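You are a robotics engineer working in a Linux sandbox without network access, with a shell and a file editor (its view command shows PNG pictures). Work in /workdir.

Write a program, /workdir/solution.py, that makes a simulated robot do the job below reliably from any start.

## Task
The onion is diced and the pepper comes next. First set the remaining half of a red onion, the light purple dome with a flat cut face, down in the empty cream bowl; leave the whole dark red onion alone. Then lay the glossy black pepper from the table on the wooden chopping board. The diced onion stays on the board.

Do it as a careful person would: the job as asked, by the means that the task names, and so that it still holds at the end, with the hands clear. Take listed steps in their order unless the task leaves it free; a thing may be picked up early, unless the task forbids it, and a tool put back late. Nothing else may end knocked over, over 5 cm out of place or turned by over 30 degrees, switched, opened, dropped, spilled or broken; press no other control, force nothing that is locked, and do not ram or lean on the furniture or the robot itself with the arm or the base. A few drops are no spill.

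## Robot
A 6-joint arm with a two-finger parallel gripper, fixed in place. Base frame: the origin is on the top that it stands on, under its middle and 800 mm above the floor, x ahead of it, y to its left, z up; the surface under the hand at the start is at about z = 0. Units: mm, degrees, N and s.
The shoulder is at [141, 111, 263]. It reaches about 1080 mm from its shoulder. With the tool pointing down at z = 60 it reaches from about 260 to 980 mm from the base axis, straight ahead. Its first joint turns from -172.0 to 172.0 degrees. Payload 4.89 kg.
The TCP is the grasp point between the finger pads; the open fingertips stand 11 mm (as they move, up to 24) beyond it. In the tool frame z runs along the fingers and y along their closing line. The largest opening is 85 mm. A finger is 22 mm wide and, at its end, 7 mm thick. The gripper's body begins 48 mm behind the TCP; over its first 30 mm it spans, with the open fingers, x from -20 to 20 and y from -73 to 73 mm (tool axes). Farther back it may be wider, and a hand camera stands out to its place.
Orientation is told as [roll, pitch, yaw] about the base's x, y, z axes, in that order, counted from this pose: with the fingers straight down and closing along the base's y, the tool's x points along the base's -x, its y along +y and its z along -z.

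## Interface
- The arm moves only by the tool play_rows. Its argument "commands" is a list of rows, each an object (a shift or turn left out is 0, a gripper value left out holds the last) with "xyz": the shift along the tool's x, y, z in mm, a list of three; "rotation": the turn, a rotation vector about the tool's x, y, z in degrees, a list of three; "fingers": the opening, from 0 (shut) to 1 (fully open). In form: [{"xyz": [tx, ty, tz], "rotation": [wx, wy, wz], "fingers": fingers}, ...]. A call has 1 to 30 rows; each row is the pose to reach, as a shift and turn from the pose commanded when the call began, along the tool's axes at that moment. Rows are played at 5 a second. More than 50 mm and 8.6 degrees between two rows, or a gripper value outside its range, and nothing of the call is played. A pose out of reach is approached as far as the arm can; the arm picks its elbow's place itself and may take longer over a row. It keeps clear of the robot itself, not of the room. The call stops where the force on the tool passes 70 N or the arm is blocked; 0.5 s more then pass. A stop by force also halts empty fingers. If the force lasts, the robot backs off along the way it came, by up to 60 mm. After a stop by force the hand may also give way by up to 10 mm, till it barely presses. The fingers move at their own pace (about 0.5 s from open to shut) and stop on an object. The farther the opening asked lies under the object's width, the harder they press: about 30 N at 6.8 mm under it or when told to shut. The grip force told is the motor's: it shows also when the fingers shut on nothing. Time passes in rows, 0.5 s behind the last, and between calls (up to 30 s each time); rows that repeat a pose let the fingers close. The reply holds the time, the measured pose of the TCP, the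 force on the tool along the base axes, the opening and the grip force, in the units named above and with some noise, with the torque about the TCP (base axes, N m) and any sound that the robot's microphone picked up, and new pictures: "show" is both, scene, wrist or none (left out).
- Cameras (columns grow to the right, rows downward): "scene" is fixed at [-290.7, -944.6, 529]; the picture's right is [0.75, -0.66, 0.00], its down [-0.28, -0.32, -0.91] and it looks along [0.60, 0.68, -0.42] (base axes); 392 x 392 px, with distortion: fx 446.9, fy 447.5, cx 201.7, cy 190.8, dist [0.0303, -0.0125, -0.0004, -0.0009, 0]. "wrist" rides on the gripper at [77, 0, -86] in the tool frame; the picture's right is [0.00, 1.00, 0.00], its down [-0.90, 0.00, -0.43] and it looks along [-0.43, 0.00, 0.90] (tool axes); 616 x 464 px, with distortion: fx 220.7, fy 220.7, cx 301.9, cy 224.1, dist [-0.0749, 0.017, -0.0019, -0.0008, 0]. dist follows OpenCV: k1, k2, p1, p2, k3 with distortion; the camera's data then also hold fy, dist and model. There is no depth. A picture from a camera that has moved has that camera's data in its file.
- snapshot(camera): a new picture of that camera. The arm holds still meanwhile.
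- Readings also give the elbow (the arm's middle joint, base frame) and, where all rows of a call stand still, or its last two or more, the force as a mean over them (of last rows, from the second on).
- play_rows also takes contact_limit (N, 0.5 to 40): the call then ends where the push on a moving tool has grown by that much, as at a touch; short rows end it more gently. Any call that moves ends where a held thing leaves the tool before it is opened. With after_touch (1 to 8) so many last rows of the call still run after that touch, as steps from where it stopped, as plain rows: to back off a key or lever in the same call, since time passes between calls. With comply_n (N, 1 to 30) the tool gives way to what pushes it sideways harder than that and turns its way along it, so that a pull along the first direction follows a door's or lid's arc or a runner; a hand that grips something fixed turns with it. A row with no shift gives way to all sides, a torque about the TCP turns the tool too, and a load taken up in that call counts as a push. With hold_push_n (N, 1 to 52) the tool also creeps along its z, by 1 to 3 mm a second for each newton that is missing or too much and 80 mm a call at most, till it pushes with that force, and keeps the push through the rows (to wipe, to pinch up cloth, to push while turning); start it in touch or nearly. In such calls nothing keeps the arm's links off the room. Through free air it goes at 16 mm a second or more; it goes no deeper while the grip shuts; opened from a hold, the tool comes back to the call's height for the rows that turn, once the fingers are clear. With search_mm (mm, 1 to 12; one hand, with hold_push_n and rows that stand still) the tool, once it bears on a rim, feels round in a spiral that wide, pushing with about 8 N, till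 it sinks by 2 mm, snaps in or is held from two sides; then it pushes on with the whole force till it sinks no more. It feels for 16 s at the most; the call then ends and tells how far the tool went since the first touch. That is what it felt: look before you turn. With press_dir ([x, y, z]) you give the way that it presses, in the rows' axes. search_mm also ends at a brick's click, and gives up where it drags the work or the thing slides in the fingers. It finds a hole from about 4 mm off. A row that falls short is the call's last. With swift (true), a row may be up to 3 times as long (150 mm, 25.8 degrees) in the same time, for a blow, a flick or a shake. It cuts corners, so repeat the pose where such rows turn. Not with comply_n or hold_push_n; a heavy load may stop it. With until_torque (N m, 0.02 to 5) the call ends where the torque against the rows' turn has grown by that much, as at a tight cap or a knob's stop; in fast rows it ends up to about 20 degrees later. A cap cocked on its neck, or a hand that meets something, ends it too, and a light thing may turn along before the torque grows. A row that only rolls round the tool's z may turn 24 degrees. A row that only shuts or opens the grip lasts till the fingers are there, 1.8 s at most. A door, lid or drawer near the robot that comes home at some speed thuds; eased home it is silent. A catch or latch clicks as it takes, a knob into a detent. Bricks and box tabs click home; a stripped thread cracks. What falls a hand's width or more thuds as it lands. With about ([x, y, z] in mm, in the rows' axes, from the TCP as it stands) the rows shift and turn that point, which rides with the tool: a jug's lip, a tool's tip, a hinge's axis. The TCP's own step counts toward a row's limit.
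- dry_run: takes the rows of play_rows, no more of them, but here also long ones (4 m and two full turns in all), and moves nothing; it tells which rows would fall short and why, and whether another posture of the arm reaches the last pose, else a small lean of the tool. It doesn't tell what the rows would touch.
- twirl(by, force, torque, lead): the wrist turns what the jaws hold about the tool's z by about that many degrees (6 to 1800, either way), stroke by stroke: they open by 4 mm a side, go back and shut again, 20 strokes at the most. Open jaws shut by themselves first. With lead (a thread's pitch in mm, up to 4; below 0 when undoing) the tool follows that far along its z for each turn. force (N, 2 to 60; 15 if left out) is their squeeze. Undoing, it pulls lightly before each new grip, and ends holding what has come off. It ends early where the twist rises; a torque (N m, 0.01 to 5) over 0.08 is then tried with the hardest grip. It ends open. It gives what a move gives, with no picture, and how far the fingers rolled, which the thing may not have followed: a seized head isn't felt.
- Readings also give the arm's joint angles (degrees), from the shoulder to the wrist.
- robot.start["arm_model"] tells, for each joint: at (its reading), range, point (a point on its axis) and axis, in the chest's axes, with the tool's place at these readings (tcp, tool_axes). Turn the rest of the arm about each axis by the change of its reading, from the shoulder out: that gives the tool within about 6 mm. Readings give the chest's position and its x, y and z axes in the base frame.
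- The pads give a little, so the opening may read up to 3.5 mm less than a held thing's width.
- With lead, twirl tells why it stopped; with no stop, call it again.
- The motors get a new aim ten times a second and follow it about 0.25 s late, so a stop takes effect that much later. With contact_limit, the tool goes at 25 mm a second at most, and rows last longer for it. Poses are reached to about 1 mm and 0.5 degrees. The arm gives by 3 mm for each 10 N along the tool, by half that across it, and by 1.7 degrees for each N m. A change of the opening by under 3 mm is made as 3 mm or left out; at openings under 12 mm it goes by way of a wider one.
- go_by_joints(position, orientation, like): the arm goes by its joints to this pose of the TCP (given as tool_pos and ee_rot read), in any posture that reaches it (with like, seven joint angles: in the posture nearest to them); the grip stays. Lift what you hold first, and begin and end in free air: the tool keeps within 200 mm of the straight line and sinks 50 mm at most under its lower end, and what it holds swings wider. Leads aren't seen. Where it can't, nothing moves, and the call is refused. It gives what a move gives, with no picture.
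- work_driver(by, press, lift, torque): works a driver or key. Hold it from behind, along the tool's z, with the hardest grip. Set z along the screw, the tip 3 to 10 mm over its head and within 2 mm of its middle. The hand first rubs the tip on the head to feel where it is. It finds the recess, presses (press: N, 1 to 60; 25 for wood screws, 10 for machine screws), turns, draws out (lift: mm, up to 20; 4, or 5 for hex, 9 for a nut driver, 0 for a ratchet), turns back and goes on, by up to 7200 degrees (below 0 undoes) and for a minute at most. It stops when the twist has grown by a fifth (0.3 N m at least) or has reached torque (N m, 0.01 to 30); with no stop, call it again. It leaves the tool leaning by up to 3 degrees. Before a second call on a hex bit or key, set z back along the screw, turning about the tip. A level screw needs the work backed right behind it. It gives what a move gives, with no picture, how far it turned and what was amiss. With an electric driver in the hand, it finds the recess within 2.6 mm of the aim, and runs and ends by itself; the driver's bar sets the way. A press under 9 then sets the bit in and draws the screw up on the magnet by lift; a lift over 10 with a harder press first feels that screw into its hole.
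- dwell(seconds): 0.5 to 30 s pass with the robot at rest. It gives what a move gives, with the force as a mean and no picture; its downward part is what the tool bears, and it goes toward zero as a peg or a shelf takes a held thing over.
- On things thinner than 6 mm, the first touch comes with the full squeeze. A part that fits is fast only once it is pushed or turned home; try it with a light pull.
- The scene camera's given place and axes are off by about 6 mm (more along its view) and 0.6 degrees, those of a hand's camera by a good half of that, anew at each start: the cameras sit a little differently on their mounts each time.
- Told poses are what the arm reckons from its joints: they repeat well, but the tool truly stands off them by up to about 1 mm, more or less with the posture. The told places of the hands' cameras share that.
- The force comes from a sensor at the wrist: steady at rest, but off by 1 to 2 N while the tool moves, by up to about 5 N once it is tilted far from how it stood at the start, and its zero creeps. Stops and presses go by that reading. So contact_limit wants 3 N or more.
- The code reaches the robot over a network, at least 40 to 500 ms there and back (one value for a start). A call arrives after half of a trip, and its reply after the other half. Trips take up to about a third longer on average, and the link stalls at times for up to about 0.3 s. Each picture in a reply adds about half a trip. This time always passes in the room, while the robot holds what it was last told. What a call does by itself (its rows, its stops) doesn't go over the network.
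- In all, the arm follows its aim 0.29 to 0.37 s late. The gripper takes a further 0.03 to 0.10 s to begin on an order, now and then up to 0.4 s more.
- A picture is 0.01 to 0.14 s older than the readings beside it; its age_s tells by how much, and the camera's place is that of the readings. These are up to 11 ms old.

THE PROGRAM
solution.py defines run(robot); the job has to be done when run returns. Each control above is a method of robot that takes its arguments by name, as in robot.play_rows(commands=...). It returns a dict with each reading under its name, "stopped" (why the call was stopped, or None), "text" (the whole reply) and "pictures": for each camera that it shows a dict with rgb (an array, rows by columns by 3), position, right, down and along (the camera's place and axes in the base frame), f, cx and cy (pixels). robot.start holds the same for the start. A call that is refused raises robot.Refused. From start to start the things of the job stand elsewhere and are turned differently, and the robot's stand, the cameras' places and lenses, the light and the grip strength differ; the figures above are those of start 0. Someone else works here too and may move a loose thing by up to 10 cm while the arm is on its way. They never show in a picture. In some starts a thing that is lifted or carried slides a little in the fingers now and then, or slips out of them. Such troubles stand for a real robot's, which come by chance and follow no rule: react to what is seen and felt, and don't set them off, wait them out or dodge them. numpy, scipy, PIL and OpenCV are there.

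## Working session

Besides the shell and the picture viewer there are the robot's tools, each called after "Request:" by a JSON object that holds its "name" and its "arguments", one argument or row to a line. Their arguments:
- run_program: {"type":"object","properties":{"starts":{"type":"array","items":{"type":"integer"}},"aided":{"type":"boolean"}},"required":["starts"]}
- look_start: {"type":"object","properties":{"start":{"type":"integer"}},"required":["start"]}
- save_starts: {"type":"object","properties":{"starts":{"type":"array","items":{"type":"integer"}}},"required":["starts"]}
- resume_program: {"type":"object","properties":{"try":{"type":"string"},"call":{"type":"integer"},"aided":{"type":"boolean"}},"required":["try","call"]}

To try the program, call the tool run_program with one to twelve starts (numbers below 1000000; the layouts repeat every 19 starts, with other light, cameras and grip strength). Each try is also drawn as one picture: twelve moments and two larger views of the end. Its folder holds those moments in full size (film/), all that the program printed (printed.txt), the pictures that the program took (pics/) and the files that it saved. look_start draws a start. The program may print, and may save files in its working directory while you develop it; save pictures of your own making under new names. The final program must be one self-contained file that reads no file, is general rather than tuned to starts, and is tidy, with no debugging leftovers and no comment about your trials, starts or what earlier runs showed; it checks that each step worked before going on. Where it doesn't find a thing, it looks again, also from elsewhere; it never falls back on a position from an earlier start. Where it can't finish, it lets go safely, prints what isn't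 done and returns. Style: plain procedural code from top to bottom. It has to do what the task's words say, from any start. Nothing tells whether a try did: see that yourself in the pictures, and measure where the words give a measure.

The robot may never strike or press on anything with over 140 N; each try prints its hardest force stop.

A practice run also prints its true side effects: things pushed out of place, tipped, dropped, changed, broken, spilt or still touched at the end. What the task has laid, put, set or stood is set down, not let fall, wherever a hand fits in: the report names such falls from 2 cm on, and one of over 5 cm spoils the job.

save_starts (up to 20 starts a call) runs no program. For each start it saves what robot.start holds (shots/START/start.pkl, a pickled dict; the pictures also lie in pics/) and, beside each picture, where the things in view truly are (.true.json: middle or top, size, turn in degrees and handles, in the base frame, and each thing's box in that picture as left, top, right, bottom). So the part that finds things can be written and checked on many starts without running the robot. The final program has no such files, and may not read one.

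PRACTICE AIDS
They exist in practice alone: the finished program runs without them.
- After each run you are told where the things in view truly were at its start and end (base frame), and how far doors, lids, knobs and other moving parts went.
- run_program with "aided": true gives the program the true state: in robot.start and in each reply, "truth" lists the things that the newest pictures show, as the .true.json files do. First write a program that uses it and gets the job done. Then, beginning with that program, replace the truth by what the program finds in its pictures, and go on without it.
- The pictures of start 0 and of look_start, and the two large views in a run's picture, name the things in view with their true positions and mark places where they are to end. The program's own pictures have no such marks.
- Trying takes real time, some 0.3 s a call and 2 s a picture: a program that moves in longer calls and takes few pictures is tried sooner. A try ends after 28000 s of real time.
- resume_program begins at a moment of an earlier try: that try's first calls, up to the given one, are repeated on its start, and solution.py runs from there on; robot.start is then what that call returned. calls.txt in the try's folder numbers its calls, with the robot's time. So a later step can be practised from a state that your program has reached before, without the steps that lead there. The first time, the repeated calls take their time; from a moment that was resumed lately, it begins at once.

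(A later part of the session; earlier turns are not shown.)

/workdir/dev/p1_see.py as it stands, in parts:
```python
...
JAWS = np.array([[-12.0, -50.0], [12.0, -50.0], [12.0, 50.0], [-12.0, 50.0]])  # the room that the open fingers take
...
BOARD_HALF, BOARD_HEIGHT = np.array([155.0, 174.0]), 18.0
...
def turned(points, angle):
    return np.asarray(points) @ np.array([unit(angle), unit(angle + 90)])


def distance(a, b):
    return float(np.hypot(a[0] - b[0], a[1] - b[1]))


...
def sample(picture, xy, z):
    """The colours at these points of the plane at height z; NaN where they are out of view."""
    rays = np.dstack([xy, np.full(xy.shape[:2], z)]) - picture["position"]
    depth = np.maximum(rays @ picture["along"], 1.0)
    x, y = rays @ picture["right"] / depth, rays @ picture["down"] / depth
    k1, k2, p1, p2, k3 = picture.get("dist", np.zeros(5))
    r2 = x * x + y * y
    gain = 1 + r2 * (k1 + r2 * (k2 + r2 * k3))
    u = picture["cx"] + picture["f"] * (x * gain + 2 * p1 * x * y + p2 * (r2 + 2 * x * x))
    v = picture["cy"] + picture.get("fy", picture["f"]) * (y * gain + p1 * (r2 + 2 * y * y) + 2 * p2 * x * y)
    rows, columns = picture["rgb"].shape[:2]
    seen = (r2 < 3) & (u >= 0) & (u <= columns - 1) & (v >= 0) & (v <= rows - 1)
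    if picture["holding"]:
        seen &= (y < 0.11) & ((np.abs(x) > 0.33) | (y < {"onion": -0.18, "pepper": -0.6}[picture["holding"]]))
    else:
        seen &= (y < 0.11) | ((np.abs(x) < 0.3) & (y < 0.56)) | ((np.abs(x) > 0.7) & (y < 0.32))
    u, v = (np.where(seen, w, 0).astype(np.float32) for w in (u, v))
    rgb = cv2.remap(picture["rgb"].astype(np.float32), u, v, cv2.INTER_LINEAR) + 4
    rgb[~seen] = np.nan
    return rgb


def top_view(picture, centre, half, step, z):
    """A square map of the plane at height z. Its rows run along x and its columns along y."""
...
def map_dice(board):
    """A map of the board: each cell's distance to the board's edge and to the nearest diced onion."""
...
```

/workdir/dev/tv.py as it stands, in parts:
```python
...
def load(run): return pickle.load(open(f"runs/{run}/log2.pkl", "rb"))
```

Request:
{"name": "run_program", "arguments": {
  "starts": [100,101,102,103,104,105,106,107,108]
}}

```text
start 100: the program ran to its end; ended at 160 s after 86 calls; force stops 0; side effects: none; picture: runs/022_start100/film.png
truly, at the start (base frame, mm): onion half middle [548.0, -349.0, 38.0], turned 131.0 degrees; cereal bowl middle [1006.0, -125.0, 34.0], turned 115.0 degrees; poblano pepper middle [409.0, -547.0, 25.0], turned -170.0 degrees; chopping board top [609.0, -306.0, 18.0], turned -180.0 degrees
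truly, at the end (base frame, mm): onion half middle [1010.0, -125.0, 37.0], turned 83.0 degrees; cereal bowl middle [1006.0, -125.0, 34.0], turned 115.0 degrees; poblano pepper middle [520.0, -370.0, 43.0], turned 101.0 degrees; chopping board top [609.0, -306.0, 18.0], turned -180.0 degrees; onion piece middle [603.0, -371.0, 28.0], turned 179.0 degrees; onion piece middle [603.0, -347.0, 29.0], turned -180.0 degrees; onion piece middle [614.0, -351.0, 31.0], turned 157.0 degrees; onion piece middle [602.0, -352.0, 27.0], turned 180.0 degrees; onion piece middle [619.0, -373.0, 29.0], turned 178.0 degrees; onion piece middle [608.0, -334.0, 31.0], turned -180.0 degrees; onion piece middle [593.0, -386.0, 21.0], turned -180.0 degrees; onion piece middle [596.0, -322.0, 31.0], turned 179.0 degrees; onion piece middle [597.0, -367.0, 21.0], turned 180.0 degrees; onion piece middle [617.0, -361.0, 27.0], turned 179.0 degrees; onion piece middle [599.0, -362.0, 21.0], turned 180.0 degrees; onion piece middle [610.0, -379.0, 22.0], turned 180.0 degrees
truly, parts that move: kitchen scale tare button slides from 0 (shut) to 2 (open) mm: -0 at the start, -0 to -0 on the way, -0 at the end
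Done: the onion half is in the bowl and the pepper lies on the board.

start 101: the program ran to its end; ended at 156 s after 90 calls; force stops 0; side effects: none; picture: runs/022_start101/film.png
truly, at the start (base frame, mm): onion half middle [498.0, -449.0, 38.0], turned 131.0 degrees; cereal bowl middle [992.0, -294.0, 34.0], turned -154.0 degrees; poblano pepper middle [399.0, -591.0, 26.0], turned -179.0 degrees; chopping board top [559.0, -406.0, 18.0], turned -180.0 degrees
truly, at the end (base frame, mm): onion half middle [998.0, -293.0, 37.0], turned -107.0 degrees; cereal bowl middle [992.0, -294.0, 34.0], turned -154.0 degrees; poblano pepper middle [468.0, -470.0, 43.0], turned 95.0 degrees; chopping board top [559.0, -406.0, 18.0], turned 180.0 degrees; onion piece middle [553.0, -471.0, 28.0], turned 179.0 degrees; onion piece middle [553.0, -447.0, 29.0], turned -180.0 degrees; onion piece middle [543.0, -486.0, 21.0], turned 180.0 degrees; onion piece middle [569.0, -473.0, 29.0], turned 178.0 degrees; onion piece middle [564.0, -451.0, 31.0], turned 157.0 degrees; onion piece middle [552.0, -452.0, 27.0], turned 180.0 degrees; onion piece middle [547.0, -467.0, 21.0], turned 180.0 degrees; onion piece middle [558.0, -434.0, 31.0], turned -180.0 degrees; onion piece middle [560.0, -479.0, 22.0], turned 180.0 degrees; onion piece middle [567.0, -461.0, 27.0], turned 179.0 degrees; onion piece middle [549.0, -462.0, 21.0], turned 180.0 degrees; onion piece middle [546.0, -423.0, 31.0], turned 179.0 degrees
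truly, parts that move: kitchen scale tare button slides from 0 (shut) to 2 (open) mm: -0 at the start, -0 to -0 on the way, -0 at the end
Done: the onion half is in the bowl and the pepper lies on the board.

start 102: the program ran to its end; ended at 167 s after 92 calls; force stops 0; side effects: none; picture: runs/022_start102/film.png
truly, at the start (base frame, mm): onion half middle [448.0, -449.0, 38.0], turned 131.0 degrees; cereal bowl middle [780.0, 0.0, 34.0], turned -33.0 degrees; poblano pepper middle [349.0, -591.0, 26.0], turned -179.0 degrees; chopping board top [509.0, -406.0, 18.0], turned -180.0 degrees; enamel bowl middle [156.0, -421.0, 49.0], turned -180.0 degrees; celery stick middle [167.0, -418.0, 38.0], turned 178.0 degrees; celery stick middle [148.0, -438.0, 8.0], turned 179.0 degrees; celery stick middle [153.0, -466.0, 8.0], turned -179.0 degrees; celery stick middle [156.0, -370.0, 8.0], turned 178.0 degrees
truly, at the end (base frame, mm): onion half middle [781.0, 3.0, 38.0], turned -107.0 degrees; cereal bowl middle [780.0, 0.0, 34.0], turned -33.0 degrees; poblano pepper middle [424.0, -470.0, 43.0], turned 96.0 degrees; chopping board top [509.0, -406.0, 18.0], turned -180.0 degrees; onion piece middle [502.0, -471.0, 28.0], turned 175.0 degrees; onion piece middle [503.0, -447.0, 29.0], turned 180.0 degrees; onion piece middle [519.0, -473.0, 29.0], turned 178.0 degrees; onion piece middle [514.0, -451.0, 31.0], turned 157.0 degrees; onion piece middle [493.0, -486.0, 21.0], turned -180.0 degrees; onion piece middle [502.0, -452.0, 27.0], turned 179.0 degrees; onion piece middle [497.0, -467.0, 21.0], turned 180.0 degrees; onion piece middle [508.0, -434.0, 31.0], turned -180.0 degrees; onion piece middle [517.0, -461.0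, 27.0], turned 179.0 degrees; onion piece middle [510.0, -479.0, 22.0], turned 180.0 degrees; onion piece middle [499.0, -461.0, 21.0], turned 178.0 degrees; onion piece middle [511.0, -491.0, 21.0], turned -180.0 degrees
truly, parts that move: kitchen scale tare button slides from 0 (shut) to 2 (open) mm: -0 at the start, -0 to -0 on the way, -0 at the end
Done: the onion half is in the bowl and the pepper lies on the board.

start 103: the program ran to its end; ended at 174 s after 112 calls; force stops 0; side effects: none; picture: runs/022_start103/film.png
truly, at the start (base frame, mm): onion half middle [448.0, -450.0, 38.0], turned 131.0 degrees; cereal bowl middle [727.0, -10.0, 34.0], turned 29.0 degrees; poblano pepper middle [274.0, -684.0, 25.0], turned 80.0 degrees; chopping board top [509.0, -406.0, 18.0], turned 180.0 degrees; onion piece middle [586.0, -272.0, 21.0], turned -164.0 degrees
truly, at the end (base frame, mm): onion half middle [724.0, -11.0, 37.0], turned 89.0 degrees; cereal bowl middle [727.0, -10.0, 34.0], turned 29.0 degrees; poblano pepper middle [416.0, -471.0, 43.0], turned 101.0 degrees; chopping board top [509.0, -406.0, 18.0], turned 180.0 degrees; onion piece middle [503.0, -471.0, 28.0], turned 179.0 degrees; onion piece middle [503.0, -447.0, 29.0], turned -180.0 degrees; onion piece middle [493.0, -487.0, 21.0], turned 180.0 degrees; onion piece middle [518.0, -473.0, 29.0], turned 178.0 degrees; onion piece middle [514.0, -451.0, 31.0], turned 157.0 degrees; onion piece middle [502.0, -452.0, 27.0], turned 180.0 degrees; onion piece middle [496.0, -467.0, 21.0], turned 180.0 degrees; onion piece middle [508.0, -434.0, 31.0], turned -180.0 degrees; onion piece middle [510.0, -479.0, 22.0], turned 180.0 degrees; onion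 piece middle [499.0, -462.0, 21.0], turned 180.0 degrees; onion piece middle [517.0, -461.0, 27.0], turned 179.0 degrees; onion piece middle [495.0, -423.0, 31.0], turned 179.0 degrees
Looking again: the onion half has been moved.
Done: the onion half is in the bowl and the pepper lies on the board.

start 104: the program ran to its end; ended at 183 s after 92 calls; force stops 0; side effects: none; picture: runs/022_start104/film.png
truly, at the start (base frame, mm): onion half middle [498.0, -399.0, 38.0], turned 131.0 degrees; cereal bowl middle [909.0, 6.0, 34.0], turned 174.0 degrees; poblano pepper middle [321.0, -588.0, 25.0], turned 173.0 degrees; chopping board top [559.0, -356.0, 18.0], turned -180.0 degrees; onion piece middle [519.0, -263.0, 23.0], turned -180.0 degrees; onion piece middle [522.0, -267.0, 23.0], turned -180.0 degrees; onion piece middle [563.0, -265.0, 30.0], turned -177.0 degrees; onion piece middle [525.0, -273.0, 23.0], turned -180.0 degrees; onion piece middle [592.0, -246.0, 23.0], turned -180.0 degrees; onion piece middle [506.0, -281.0, 22.0], turned -180.0 degrees; onion piece middle [527.0, -278.0, 23.0], turned -180.0 degrees; onion piece middle [614.0, -230.0, 20.0], turned 125.0 degrees; onion piece middle [567.0, -279.0, 33.0], turned 179.0 degrees; onion piece middle [575.0, -271.0, 29.0], turned -179.0 degrees; onion piece middle [539.0, -290.0, 32.0], turned 179.0 degrees; onion piece middle [508.0, -288.0, 22.0], turned -180.0 degrees
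truly, at the end (base frame, mm): onion half middle [909.0, 7.0, 37.0], turned 93.0 degrees; cereal bowl middle [909.0, 6.0, 34.0], turned 174.0 degrees; poblano pepper middle [470.0, -424.0, 43.0], turned 109.0 degrees; chopping board top [559.0, -356.0, 18.0], turned -180.0 degrees; onion piece middle [553.0, -421.0, 28.0], turned 179.0 degrees; onion piece middle [553.0, -397.0, 29.0], turned -180.0 degrees; onion piece middle [543.0, -436.0, 21.0], turned -180.0 degrees; onion piece middle [569.0, -423.0, 29.0], turned 178.0 degrees; onion piece middle [564.0, -401.0, 31.0], turned 157.0 degrees; onion piece middle [552.0, -402.0, 27.0], turned 180.0 degrees; onion piece middle [547.0, -417.0, 21.0], turned 180.0 degrees; onion piece middle [558.0, -384.0, 31.0], turned -180.0 degrees; onion piece middle [560.0, -429.0, 22.0], turned 180.0 degrees; onion piece middle [549.0, -412.0, 21.0], turned 180.0 degrees; onion piece middle [567.0, -411.0, 27.0], turned 179.0 degrees; onion piece middle [546.0, -373.0, 31.0], turned 179.0 degrees
truly, parts that move: kitchen scale tare button slides from 0 (shut) to 2 (open) mm: -0 at the start, -0 to -0 on the way, -0 at the end
Done: the onion half is in the bowl and the pepper lies on the board.

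start 105: the program ran to its end; ended at 169 s after 104 calls; force stops 0; side effects: none; picture: runs/022_start105/film.png
truly, at the start (base frame, mm): onion half middle [635.0, -1.0, 38.0], turned 176.0 degrees; cereal bowl middle [786.0, 451.0, 34.0], turned -32.0 degrees; poblano pepper middle [665.0, -172.0, 26.0], turned -134.0 degrees; chopping board top [647.0, 73.0, 18.0], turned -135.0 degrees; onion piece middle [585.0, 140.0, 30.0], turned -132.0 degrees; onion piece middle [597.0, 202.0, 20.0], turned 170.0 degrees; onion piece middle [593.0, 174.0, 23.0], turned -135.0 degrees; onion piece middle [598.0, 133.0, 33.0], turned -136.0 degrees; onion piece middle [597.0, 175.0, 23.0], turned -135.0 degrees; onion piece middle [598.0, 144.0, 29.0], turned -134.0 degrees; onion piece middle [603.0, 174.0, 23.0], turned -135.0 degrees; onion piece middle [607.0, 197.0, 20.0], turned 4.0 degrees; onion piece middle [613.0, 146.0, 30.0], turned -134.0 degrees; onion piece middle [609.0, 173.0, 23.0], turned -135.0 degrees; onion piece middle [615.0, 172.0, 23.0], turned -135.0 degrees; onion piece middle [624.0, 186.0, 21.0], turned -135.0 degrees
truly, at the end (base frame, mm): onion half middle [785.0, 453.0, 37.0], turned -64.0 degrees; cereal bowl middle [786.0, 451.0, 34.0], turned -32.0 degrees; poblano pepper middle [630.0, -33.0, 43.0], turned 146.0 degrees; chopping board top [647.0, 73.0, 18.0], turned -135.0 degrees; onion piece middle [689.0, 23.0, 28.0], turned -136.0 degrees; onion piece middle [672.0, 40.0, 29.0], turned -135.0 degrees; onion piece middle [701.0, 32.0, 29.0], turned -137.0 degrees; onion piece middle [683.0, 45.0, 31.0], turned -158.0 degrees; onion piece middle [692.0, 5.0, 21.0], turned -135.0 degrees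; onion piece middle [675.0, 36.0, 27.0], turned -135.0 degrees; onion piece middle [681.0, 21.0, 21.0], turned -135.0 degrees; onion piece middle [667.0, 52.0, 31.0], turned -135.0 degrees; onion piece middle [691.0, 40.0, 27.0], turned -136.0 degrees; onion piece middle [699.0, 22.0, 22.0], turned -135.0 degrees; onion piece middle [679.0, 27.0, 21.0], turned -135.0 degrees; onion piece middle [649.0, 52.0, 31.0], turned -136.0 degrees
truly, parts that move: kitchen scale tare button slides from 0 (shut) to 2 (open) mm: -0 at the start, -0 to -0 on the way, -0 at the end
Looking again: the onion half has been moved.
Done: the onion half is in the bowl and the pepper lies on the board.

start 106: the program ran to its end; ended at 185 s after 119 calls; force stops 0; side effects: none; picture: runs/022_start106/film.png
truly, at the start (base frame, mm): onion half middle [548.0, -349.0, 38.0], turned 131.0 degrees; cereal bowl middle [849.0, 35.0, 34.0], turned -152.0 degrees; poblano pepper middle [362.0, -559.0, 25.0], turned 2.0 degrees; chopping board top [609.0, -306.0, 18.0], turned -180.0 degrees; celery stick middle [267.0, -318.0, 38.0], turned 178.0 degrees; enamel bowl middle [256.0, -321.0, 49.0], turned -180.0 degrees; celery stick middle [253.0, -366.0, 8.0], turned -179.0 degrees; celery stick middle [248.0, -338.0, 8.0], turned 179.0 degrees; onion piece middle [593.0, -386.0, 21.0], turned -180.0 degrees; onion piece middle [603.0, -371.0, 28.0], turned 179.0 degrees; paper towel middle [461.0, -650.0, 2.0], its own corners [[492.0, -497.0, 0.0], [322.0, -718.0, 1.0], [431.0, -802.0, 10.0], [602.0, -583.0, 0.0]], 100% lying open; onion piece middle [617.0, -402.0, 21.0], turned -180.0 degrees; onion piece middle [596.0, -322.0, 31.0], turned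 180.0 degrees; onion piece middle [562.0, -278.0, 31.0], turned 179.0 degrees; onion piece middle [557.0, -294.0, 21.0], turned -180.0 degrees; onion piece middle [617.0, -361.0, 27.0], turned 180.0 degrees
truly, at the end (base frame, mm): onion half middle [848.0, 34.0, 37.0], turned 92.0 degrees; cereal bowl middle [849.0, 35.0, 34.0], turned -152.0 degrees; poblano pepper middle [523.0, -363.0, 43.0], turned 102.0 degrees; chopping board top [609.0, -306.0, 18.0], turned -180.0 degrees; onion piece middle [602.0, -371.0, 28.0], turned 176.0 degrees; onion piece middle [603.0, -347.0, 29.0], turned 180.0 degrees; onion piece middle [614.0, -351.0, 31.0], turned 157.0 degrees; onion piece middle [602.0, -352.0, 27.0], turned 179.0 degrees; onion piece middle [608.0, -334.0, 31.0], turned -180.0 degrees; onion piece middle [619.0, -373.0, 29.0], turned 178.0 degrees; onion piece middle [596.0, -323.0, 31.0], turned 179.0 degrees; onion piece middle [617.0, -361.0, 27.0], turned 179.0 degrees; onion piece middle [593.0, -386.0, 21.0], turned -180.0 degrees; onion piece middle [598.0, -367.0, 21.0], turned 179.0 degrees; onion piece middle [599.0, -362.0, 21.0], turned 180.0 degrees; onion piece middle [617.0, -315.0, 34.0], turned -179.0 degrees
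Looking again: the onion slipped out of the fingers.
Done: the onion half is in the bowl and the pepper lies on the board.

start 107: the program ran to its end; ended at 200 s after 123 calls; force stops 0; side effects: none; picture: runs/022_start107/film.png
truly, at the start (base frame, mm): onion half middle [448.0, -450.0, 38.0], turned 131.0 degrees; cereal bowl middle [793.0, -209.0, 34.0], turned 35.0 degrees; poblano pepper middle [348.0, -591.0, 26.0], turned -179.0 degrees; chopping board top [509.0, -406.0, 18.0], turned 180.0 degrees
truly, at the end (base frame, mm): onion half middle [791.0, -207.0, 37.0], turned -103.0 degrees; cereal bowl middle [790.0, -209.0, 34.0], turned 36.0 degrees; poblano pepper middle [422.0, -471.0, 43.0], turned 95.0 degrees; chopping board top [509.0, -406.0, 18.0], turned 180.0 degrees; onion piece middle [498.0, -470.0, 27.0], turned 155.0 degrees; onion piece middle [503.0, -447.0, 29.0], turned 180.0 degrees; onion piece middle [518.0, -473.0, 29.0], turned 178.0 degrees; onion piece middle [514.0, -451.0, 31.0], turned 157.0 degrees; onion piece middle [493.0, -487.0, 21.0], turned -180.0 degrees; onion piece middle [502.0, -452.0, 27.0], turned 179.0 degrees; onion piece middle [495.0, -467.0, 21.0], turned 176.0 degrees; onion piece middle [508.0, -434.0, 31.0], turned -180.0 degrees; onion piece middle [510.0, -479.0, 22.0], turned 180.0 degrees; onion piece middle [517.0, -461.0, 27.0], turned 179.0 degrees; onion piece middle [499.0, -462.0, 21.0], turned 180.0 degrees; onion piece middle [511.0, -491.0, 21.0], turned 180.0 degrees
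truly, parts that move: kitchen scale tare button slides from 0 (shut) to 2 (open) mm: -0 at the start, -0 to -0 on the way, -0 at the end
Looking again: the onion slipped out of the fingers.
Done: the onion half is in the bowl and the pepper lies on the board.

start 108: the program ran to its end; ended at 157 s after 95 calls; force stops 0; side effects: none; picture: runs/022_start108/film.png
truly, at the start (base frame, mm): onion half middle [398.0, -449.0, 38.0], turned 131.0 degrees; cereal bowl middle [746.0, -73.0, 34.0], turned -17.0 degrees; poblano pepper middle [299.0, -591.0, 26.0], turned -179.0 degrees; chopping board top [459.0, -406.0, 18.0], turned -180.0 degrees; celery stick middle [117.0, -418.0, 38.0], turned 178.0 degrees; enamel bowl middle [106.0, -421.0, 49.0], turned -180.0 degrees; onion piece middle [412.0, -378.0, 31.0], turned 179.0 degrees; onion piece middle [407.0, -394.0, 21.0], turned -180.0 degrees; onion piece middle [444.0, -400.0, 35.0], turned 180.0 degrees; celery stick middle [103.0, -466.0, 8.0], turned -179.0 degrees; onion piece middle [446.0, -422.0, 31.0], turned 180.0 degrees; celery stick middle [98.0, -438.0, 8.0], turned 179.0 degrees; onion piece middle [416.0, -368.0, 22.0], turned -180.0 degrees; onion piece middle [432.0, -361.0, 30.0], turned -175.0 degrees; onion piece middle [453.0, -471.0, 28.0], turned 179.0 degrees; celery stick middle [106.0, -370.0, 8.0], turned 178.0 degrees
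truly, at the end (base frame, mm): onion half middle [745.0, -74.0, 37.0], turned 84.0 degrees; cereal bowl middle [746.0, -73.0, 34.0], turned -17.0 degrees; poblano pepper middle [368.0, -465.0, 43.0], turned 95.0 degrees; chopping board top [459.0, -406.0, 18.0], turned -180.0 degrees; onion piece middle [453.0, -471.0, 28.0], turned 179.0 degrees; onion piece middle [453.0, -447.0, 29.0], turned -180.0 degrees; onion piece middle [443.0, -486.0, 21.0], turned -180.0 degrees; onion piece middle [464.0, -451.0, 31.0], turned 157.0 degrees; onion piece middle [452.0, -452.0, 27.0], turned 180.0 degrees; onion piece middle [469.0, -473.0, 29.0], turned 178.0 degrees; onion piece middle [447.0, -467.0, 21.0], turned 180.0 degrees; onion piece middle [458.0, -434.0, 31.0], turned -180.0 degrees; onion piece middle [446.0, -422.0, 31.0], turned 179.0 degrees; onion piece middle [449.0, -462.0, 21.0], turned 180.0 degrees; onion piece middle [467.0, -461.0, 27.0], turned 179.0 degrees; onion piece middle [460.0, -479.0, 22.0], turned 180.0 degrees
truly, parts that move: kitchen scale tare button slides from 0 (shut) to 2 (open) mm: -0 at the start, -0 to -0 on the way, -0 at the end
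Done: the onion half is in the bowl and the pepper lies on the board.
```

```bash
cd /workdir; ls runs/022_start102/pics | head -4; ls runs/022_start102/pics | wc -l; cat runs/022_start102/pics/$(ls runs/022_start102/pics | grep json | sed -n 4p) | head -c 600; cat > /tmp/d.py <<'EOF'
import sys, glob, json; sys.path.insert(0,"dev")
from p1_see import *
def pics(run):
    out = []
    for f in sorted(glob.glob(f"runs/{run}/pics/*wrist.png")):
        j = json.load(open(f[:-4] + ".json")); p = {k: np.array(v) if isinstance(v, list) else v for k, v in j.items()}
        p["rgb"] = cv2.imread(f)[..., ::-1].copy(); p["holding"] = None; p["name"] = f.split("/")[-1][:3]; out.append(p)
    return out
rows = []
for run in ("022_start102", "022_start107"):
    P = pics(run); print(run, [(p["name"], *p["position"].round().astype(int).tolist()) for p in P][-14:])
    near = [p for p in P if distance(p["position"], (460, -450)) < 135]
    pick = [near[2]] + [p for p in near if p["position"][2] > 400][-4:-3] + near[-3:-2] + near[-1:]
    row = []
    for p in pick:
        im = np.nan_to_num(top_view(p, [460, -455], 92, 0.5, 24)["rgb"])[::-1, ::-1, ::-1].clip(0, 255).astype(np.uint8).copy()
        cv2.putText(im, run[-3:] + ":" + p["name"], (4, 14), 0, 0.5, (0, 255, 255), 1); row.append(im)
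    rows.append(np.hstack(row))
cv2.imwrite("/tmp/a.png", np.vstack(rows))
EOF
python3 /tmp/d.py
```

```text
000_scene.json
000_scene.png
000_wrist.json
000_wrist.png
58
{"position": [474.9, -380.6, 461.2], "right": [0.6257, 0.7801, -0.002], "down": [0.7031, -0.5629, 0.4345], "along": [0.3378, -0.2733, -0.9007], "f": 220.7, "cx": 301.9, "cy": 224.1, "fy": 220.7, "dist": [-0.0749, 0.017, -0.0019, -0.0008, 0], "model": "radial", "age_s": 0.038}022_start102 [('052', 708, 0, 206), ('062', 731, 2, 461), ('065', 755, 3, 280), ('069', 474, -381, 461), ('071', 476, -379, 460), ('073', 471, -374, 460), ('077', 321, -573, 281), ('079', 333, -593, 280), ('083', 259, -602, 185), ('096', 408, -379, 220), ('105', 473, -375, 460), ('108', 478, -377, 460), ('110', 388, -418, 460), ('112', 409, -438, 280)]
022_start107 [('090', 719, -188, 205), ('100', 742, -195, 460), ('102', 765, -197, 280), ('106', 471, -373, 462), ('108', 478, -378, 460), ('110', 473, -373, 461), ('114', 319, -571, 281), ('116', 334, -591, 281), ('120', 258, -599, 184), ('130', 407, -381, 221), ('141', 472, -374, 461), ('143', 476, -375, 461), ('145', 386, -419, 460), ('148', 408, -438, 280)]
```

View /tmp/a.png

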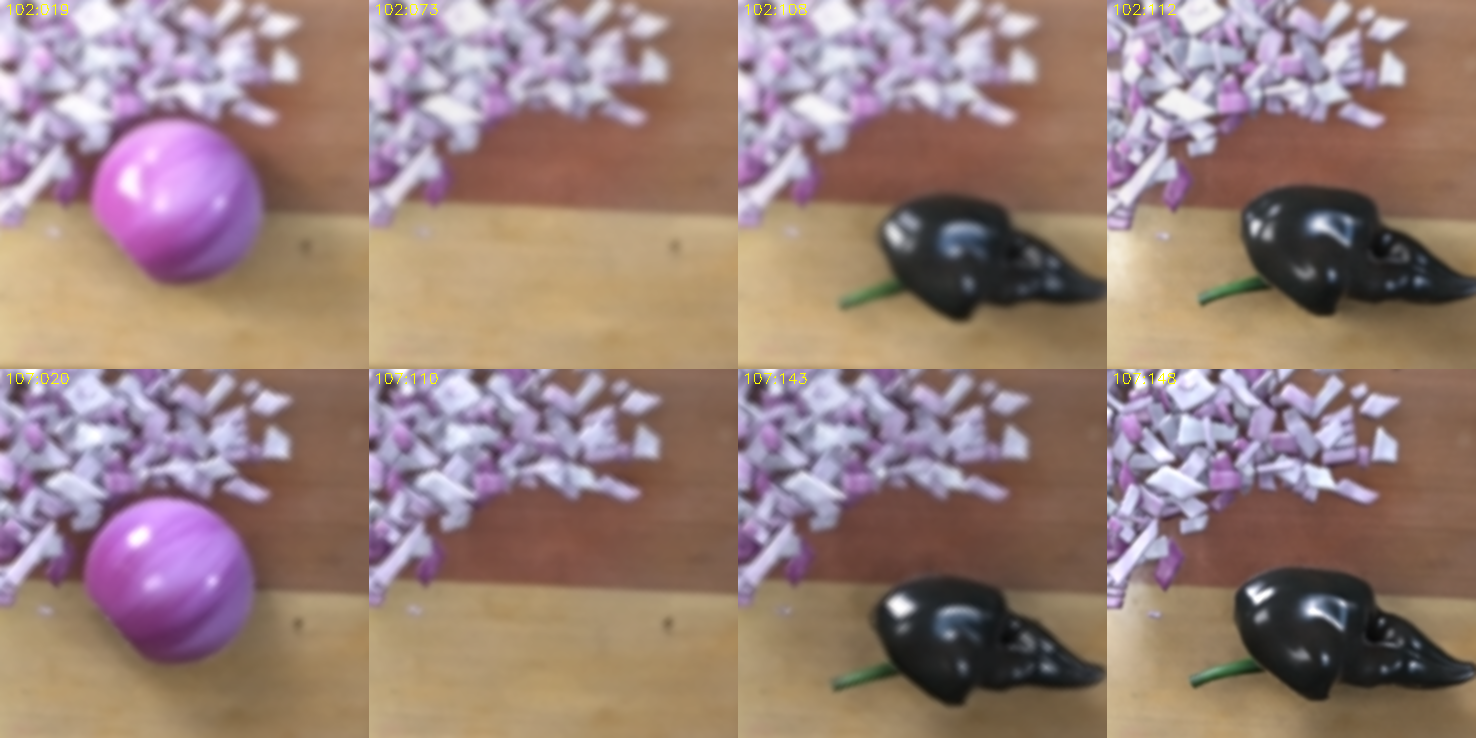

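```bash
cd /workdir; cat > /tmp/c.py <<'EOF'
import sys, glob, pickle, re; sys.path.insert(0,"dev")
from p1_see import *
for d in sorted(glob.glob("runs/019*") + glob.glob("runs/021*") + glob.glob("runs/018*")):
    T = open(d + "/trace.txt").read(); L = pickle.load(open(d + "/log2.pkl", "rb"))
    m = re.search(r"match_board \[pic(\d+) \[[^]]*\] 180 .*xy=\[(\S+) (\S+)\] angle=(\d+)", T)
    board = dict(picture=L[int(m[1])]["pic"], xy=np.array([float(m[2]), float(m[3])]), angle=int(m[4]))
    m = re.search(r"study_onion .*?xy=\[(\S+) (\S+)\] floor=\S+ angle=(\d+)", T); xy = np.array([float(m[1]), float(m[2])]); a = int(m[3])
    view, _, to_dice = map_dice(board); pts = view["xy"][to_dice == 0]; pts = pts[np.linalg.norm(pts - xy, axis=1) > 49]
    tree = cKDTree(pts)
    print(d[5:], a, [int(round(tree.query(xy + turned(JAWS, a + t))[0].min())) for t in range(-20, 21, 5)])
EOF
python3 /tmp/c.py
```

```text
018_start55 40 [11, 7, 5, 3, 2, 5, 3, 1, 1]
018_start56 50 [5, 3, 2, 3, 5, 1, 1, 2, 2]
018_start57 50 [4, 2, 2, 1, 5, 5, 3, 2, 1]
018_start58 50 [3, 1, 1, 0, 4, 4, 1, 1, 1]
019_start60 50 [1, 0, 1, 1, 4, 1, 1, 0, 1]
019_start61 50 [4, 3, 2, 2, 6, 2, 0, 3, 1]
019_start62 50 [5, 4, 3, 7, 8, 6, 5, 3, 5]
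019_start63 50 [4, 3, 0, 4, 4, 0, 0, 2, 3]
019_start64 50 [4, 1, 1, 1, 5, 3, 1, 1, 1]
019_start65 50 [3, 2, 7, 9, 6, 4, 1, 5, 7]
019_start66 50 [3, 2, 1, 1, 3, 1, 1, 0, 0]
019_start67 90 [7, 7, 7, 6, 4, 0, 1, 1, 5]
019_start68 50 [4, 3, 2, 4, 1, 1, 0, 3, 3]
019_start69 50 [5, 3, 2, 2, 4, 2, 1, 2, 1]
021_start70 40 [14, 10, 6, 1, 1, 1, 1, 1, 1]
021_start71 50 [4, 3, 2, 3, 4, 1, 1, 2, 1]
021_start72 50 [3, 1, 0, 2, 5, 0, 0, 2, 1]
021_start73 50 [2, 1, 1, 1, 5, 3, 1, 1, 1]
021_start74 50 [5, 4, 3, 2, 4, 1, 1, 2, 2]
```

```bash
cd /workdir; cat > /tmp/c.py <<'EOF'
import sys, glob, pickle, re; sys.path.insert(0,"dev")
from p1_see import *
ims = []
for d in sorted(glob.glob("runs/019*") + glob.glob("runs/021*") + glob.glob("runs/018*")):
    T = open(d + "/trace.txt").read(); L = pickle.load(open(d + "/log2.pkl", "rb"))
    m = re.search(r"measure_onion \[pic(\d+).*\nstudy_onion .*?xy=\[(\S+) (\S+)\] floor=\S+ angle=(\d+)", T); xy = np.array([float(m[2]), float(m[3])]); a = int(m[4])
    p = L[int(m[1])]["pic"]
    view = top_view(p, xy, 80, 1.0, BOARD_HEIGHT + 8)
    dice = (view["blueness"] > -0.03) & (view["light"] > -0.1) & (np.linalg.norm(view["xy"] - xy, axis=2) > 50)
    tree = cKDTree(view["xy"][dice])
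    print(d[5:], a, [int(round(tree.query(xy + turned(JAWS, a + t))[0].min())) for t in range(-25, 16, 5)])
    im = np.nan_to_num(view["rgb"]).clip(0, 255).astype(np.uint8)[..., ::-1].copy(); im[dice, 1] = 255
    im = cv2.resize(im, None, fx=1.5, fy=1.5)
    for t, c in ((0, (0, 0, 255)), (-15, (255, 0, 0))): cv2.polylines(im, [np.round(1.5 * (turned(JAWS, a + t) + 80))[:, ::-1].astype(np.int32)], True, c)
    ims.append(im[::-1, ::-1])
cv2.imwrite("/tmp/a.png", np.vstack([np.hstack(ims[i:i + 6]) for i in (0, 6)]))
EOF
python3 /tmp/c.py
```

```text
018_start55 40 [1, 3, 5, 3, 2, 1, 0, 1, 0]
018_start56 50 [3, 1, 0, 1, 1, 1, 0, 0, 0]
018_start57 50 [6, 4, 3, 2, 1, 1, 0, 0, 0]
018_start58 50 [2, 0, 0, 1, 0, 1, 0, 0, 0]
019_start60 50 [7, 4, 2, 1, 0, 0, 1, 0, 0]
019_start61 50 [4, 2, 0, 1, 0, 1, 0, 0, 0]
019_start62 50 [7, 5, 3, 2, 0, 2, 0, 0, 0]
019_start63 50 [6, 4, 2, 1, 0, 2, 0, 0, 0]
019_start64 50 [5, 2, 1, 1, 0, 2, 0, 0, 0]
019_start65 50 [5, 3, 1, 1, 0, 2, 0, 0, 0]
019_start66 50 [3, 1, 0, 1, 0, 1, 0, 0, 0]
019_start67 90 [7, 8, 5, 3, 2, 1, 0, 1, 1]
019_start68 50 [8, 5, 3, 2, 1, 1, 1, 0, 0]
019_start69 50 [6, 5, 4, 2, 1, 1, 0, 0, 0]
021_start70 40 [11, 15, 20, 24, 24, 22, 20, 19, 16]
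021_start71 50 [3, 1, 0, 1, 0, 2, 0, 0, 0]
021_start72 50 [7, 5, 3, 2, 1, 2, 0, 0, 0]
021_start73 50 [4, 2, 0, 1, 0, 1, 0, 0, 0]
021_start74 50 [5, 3, 1, 1, 0, 2, 0, 0, 0]
```

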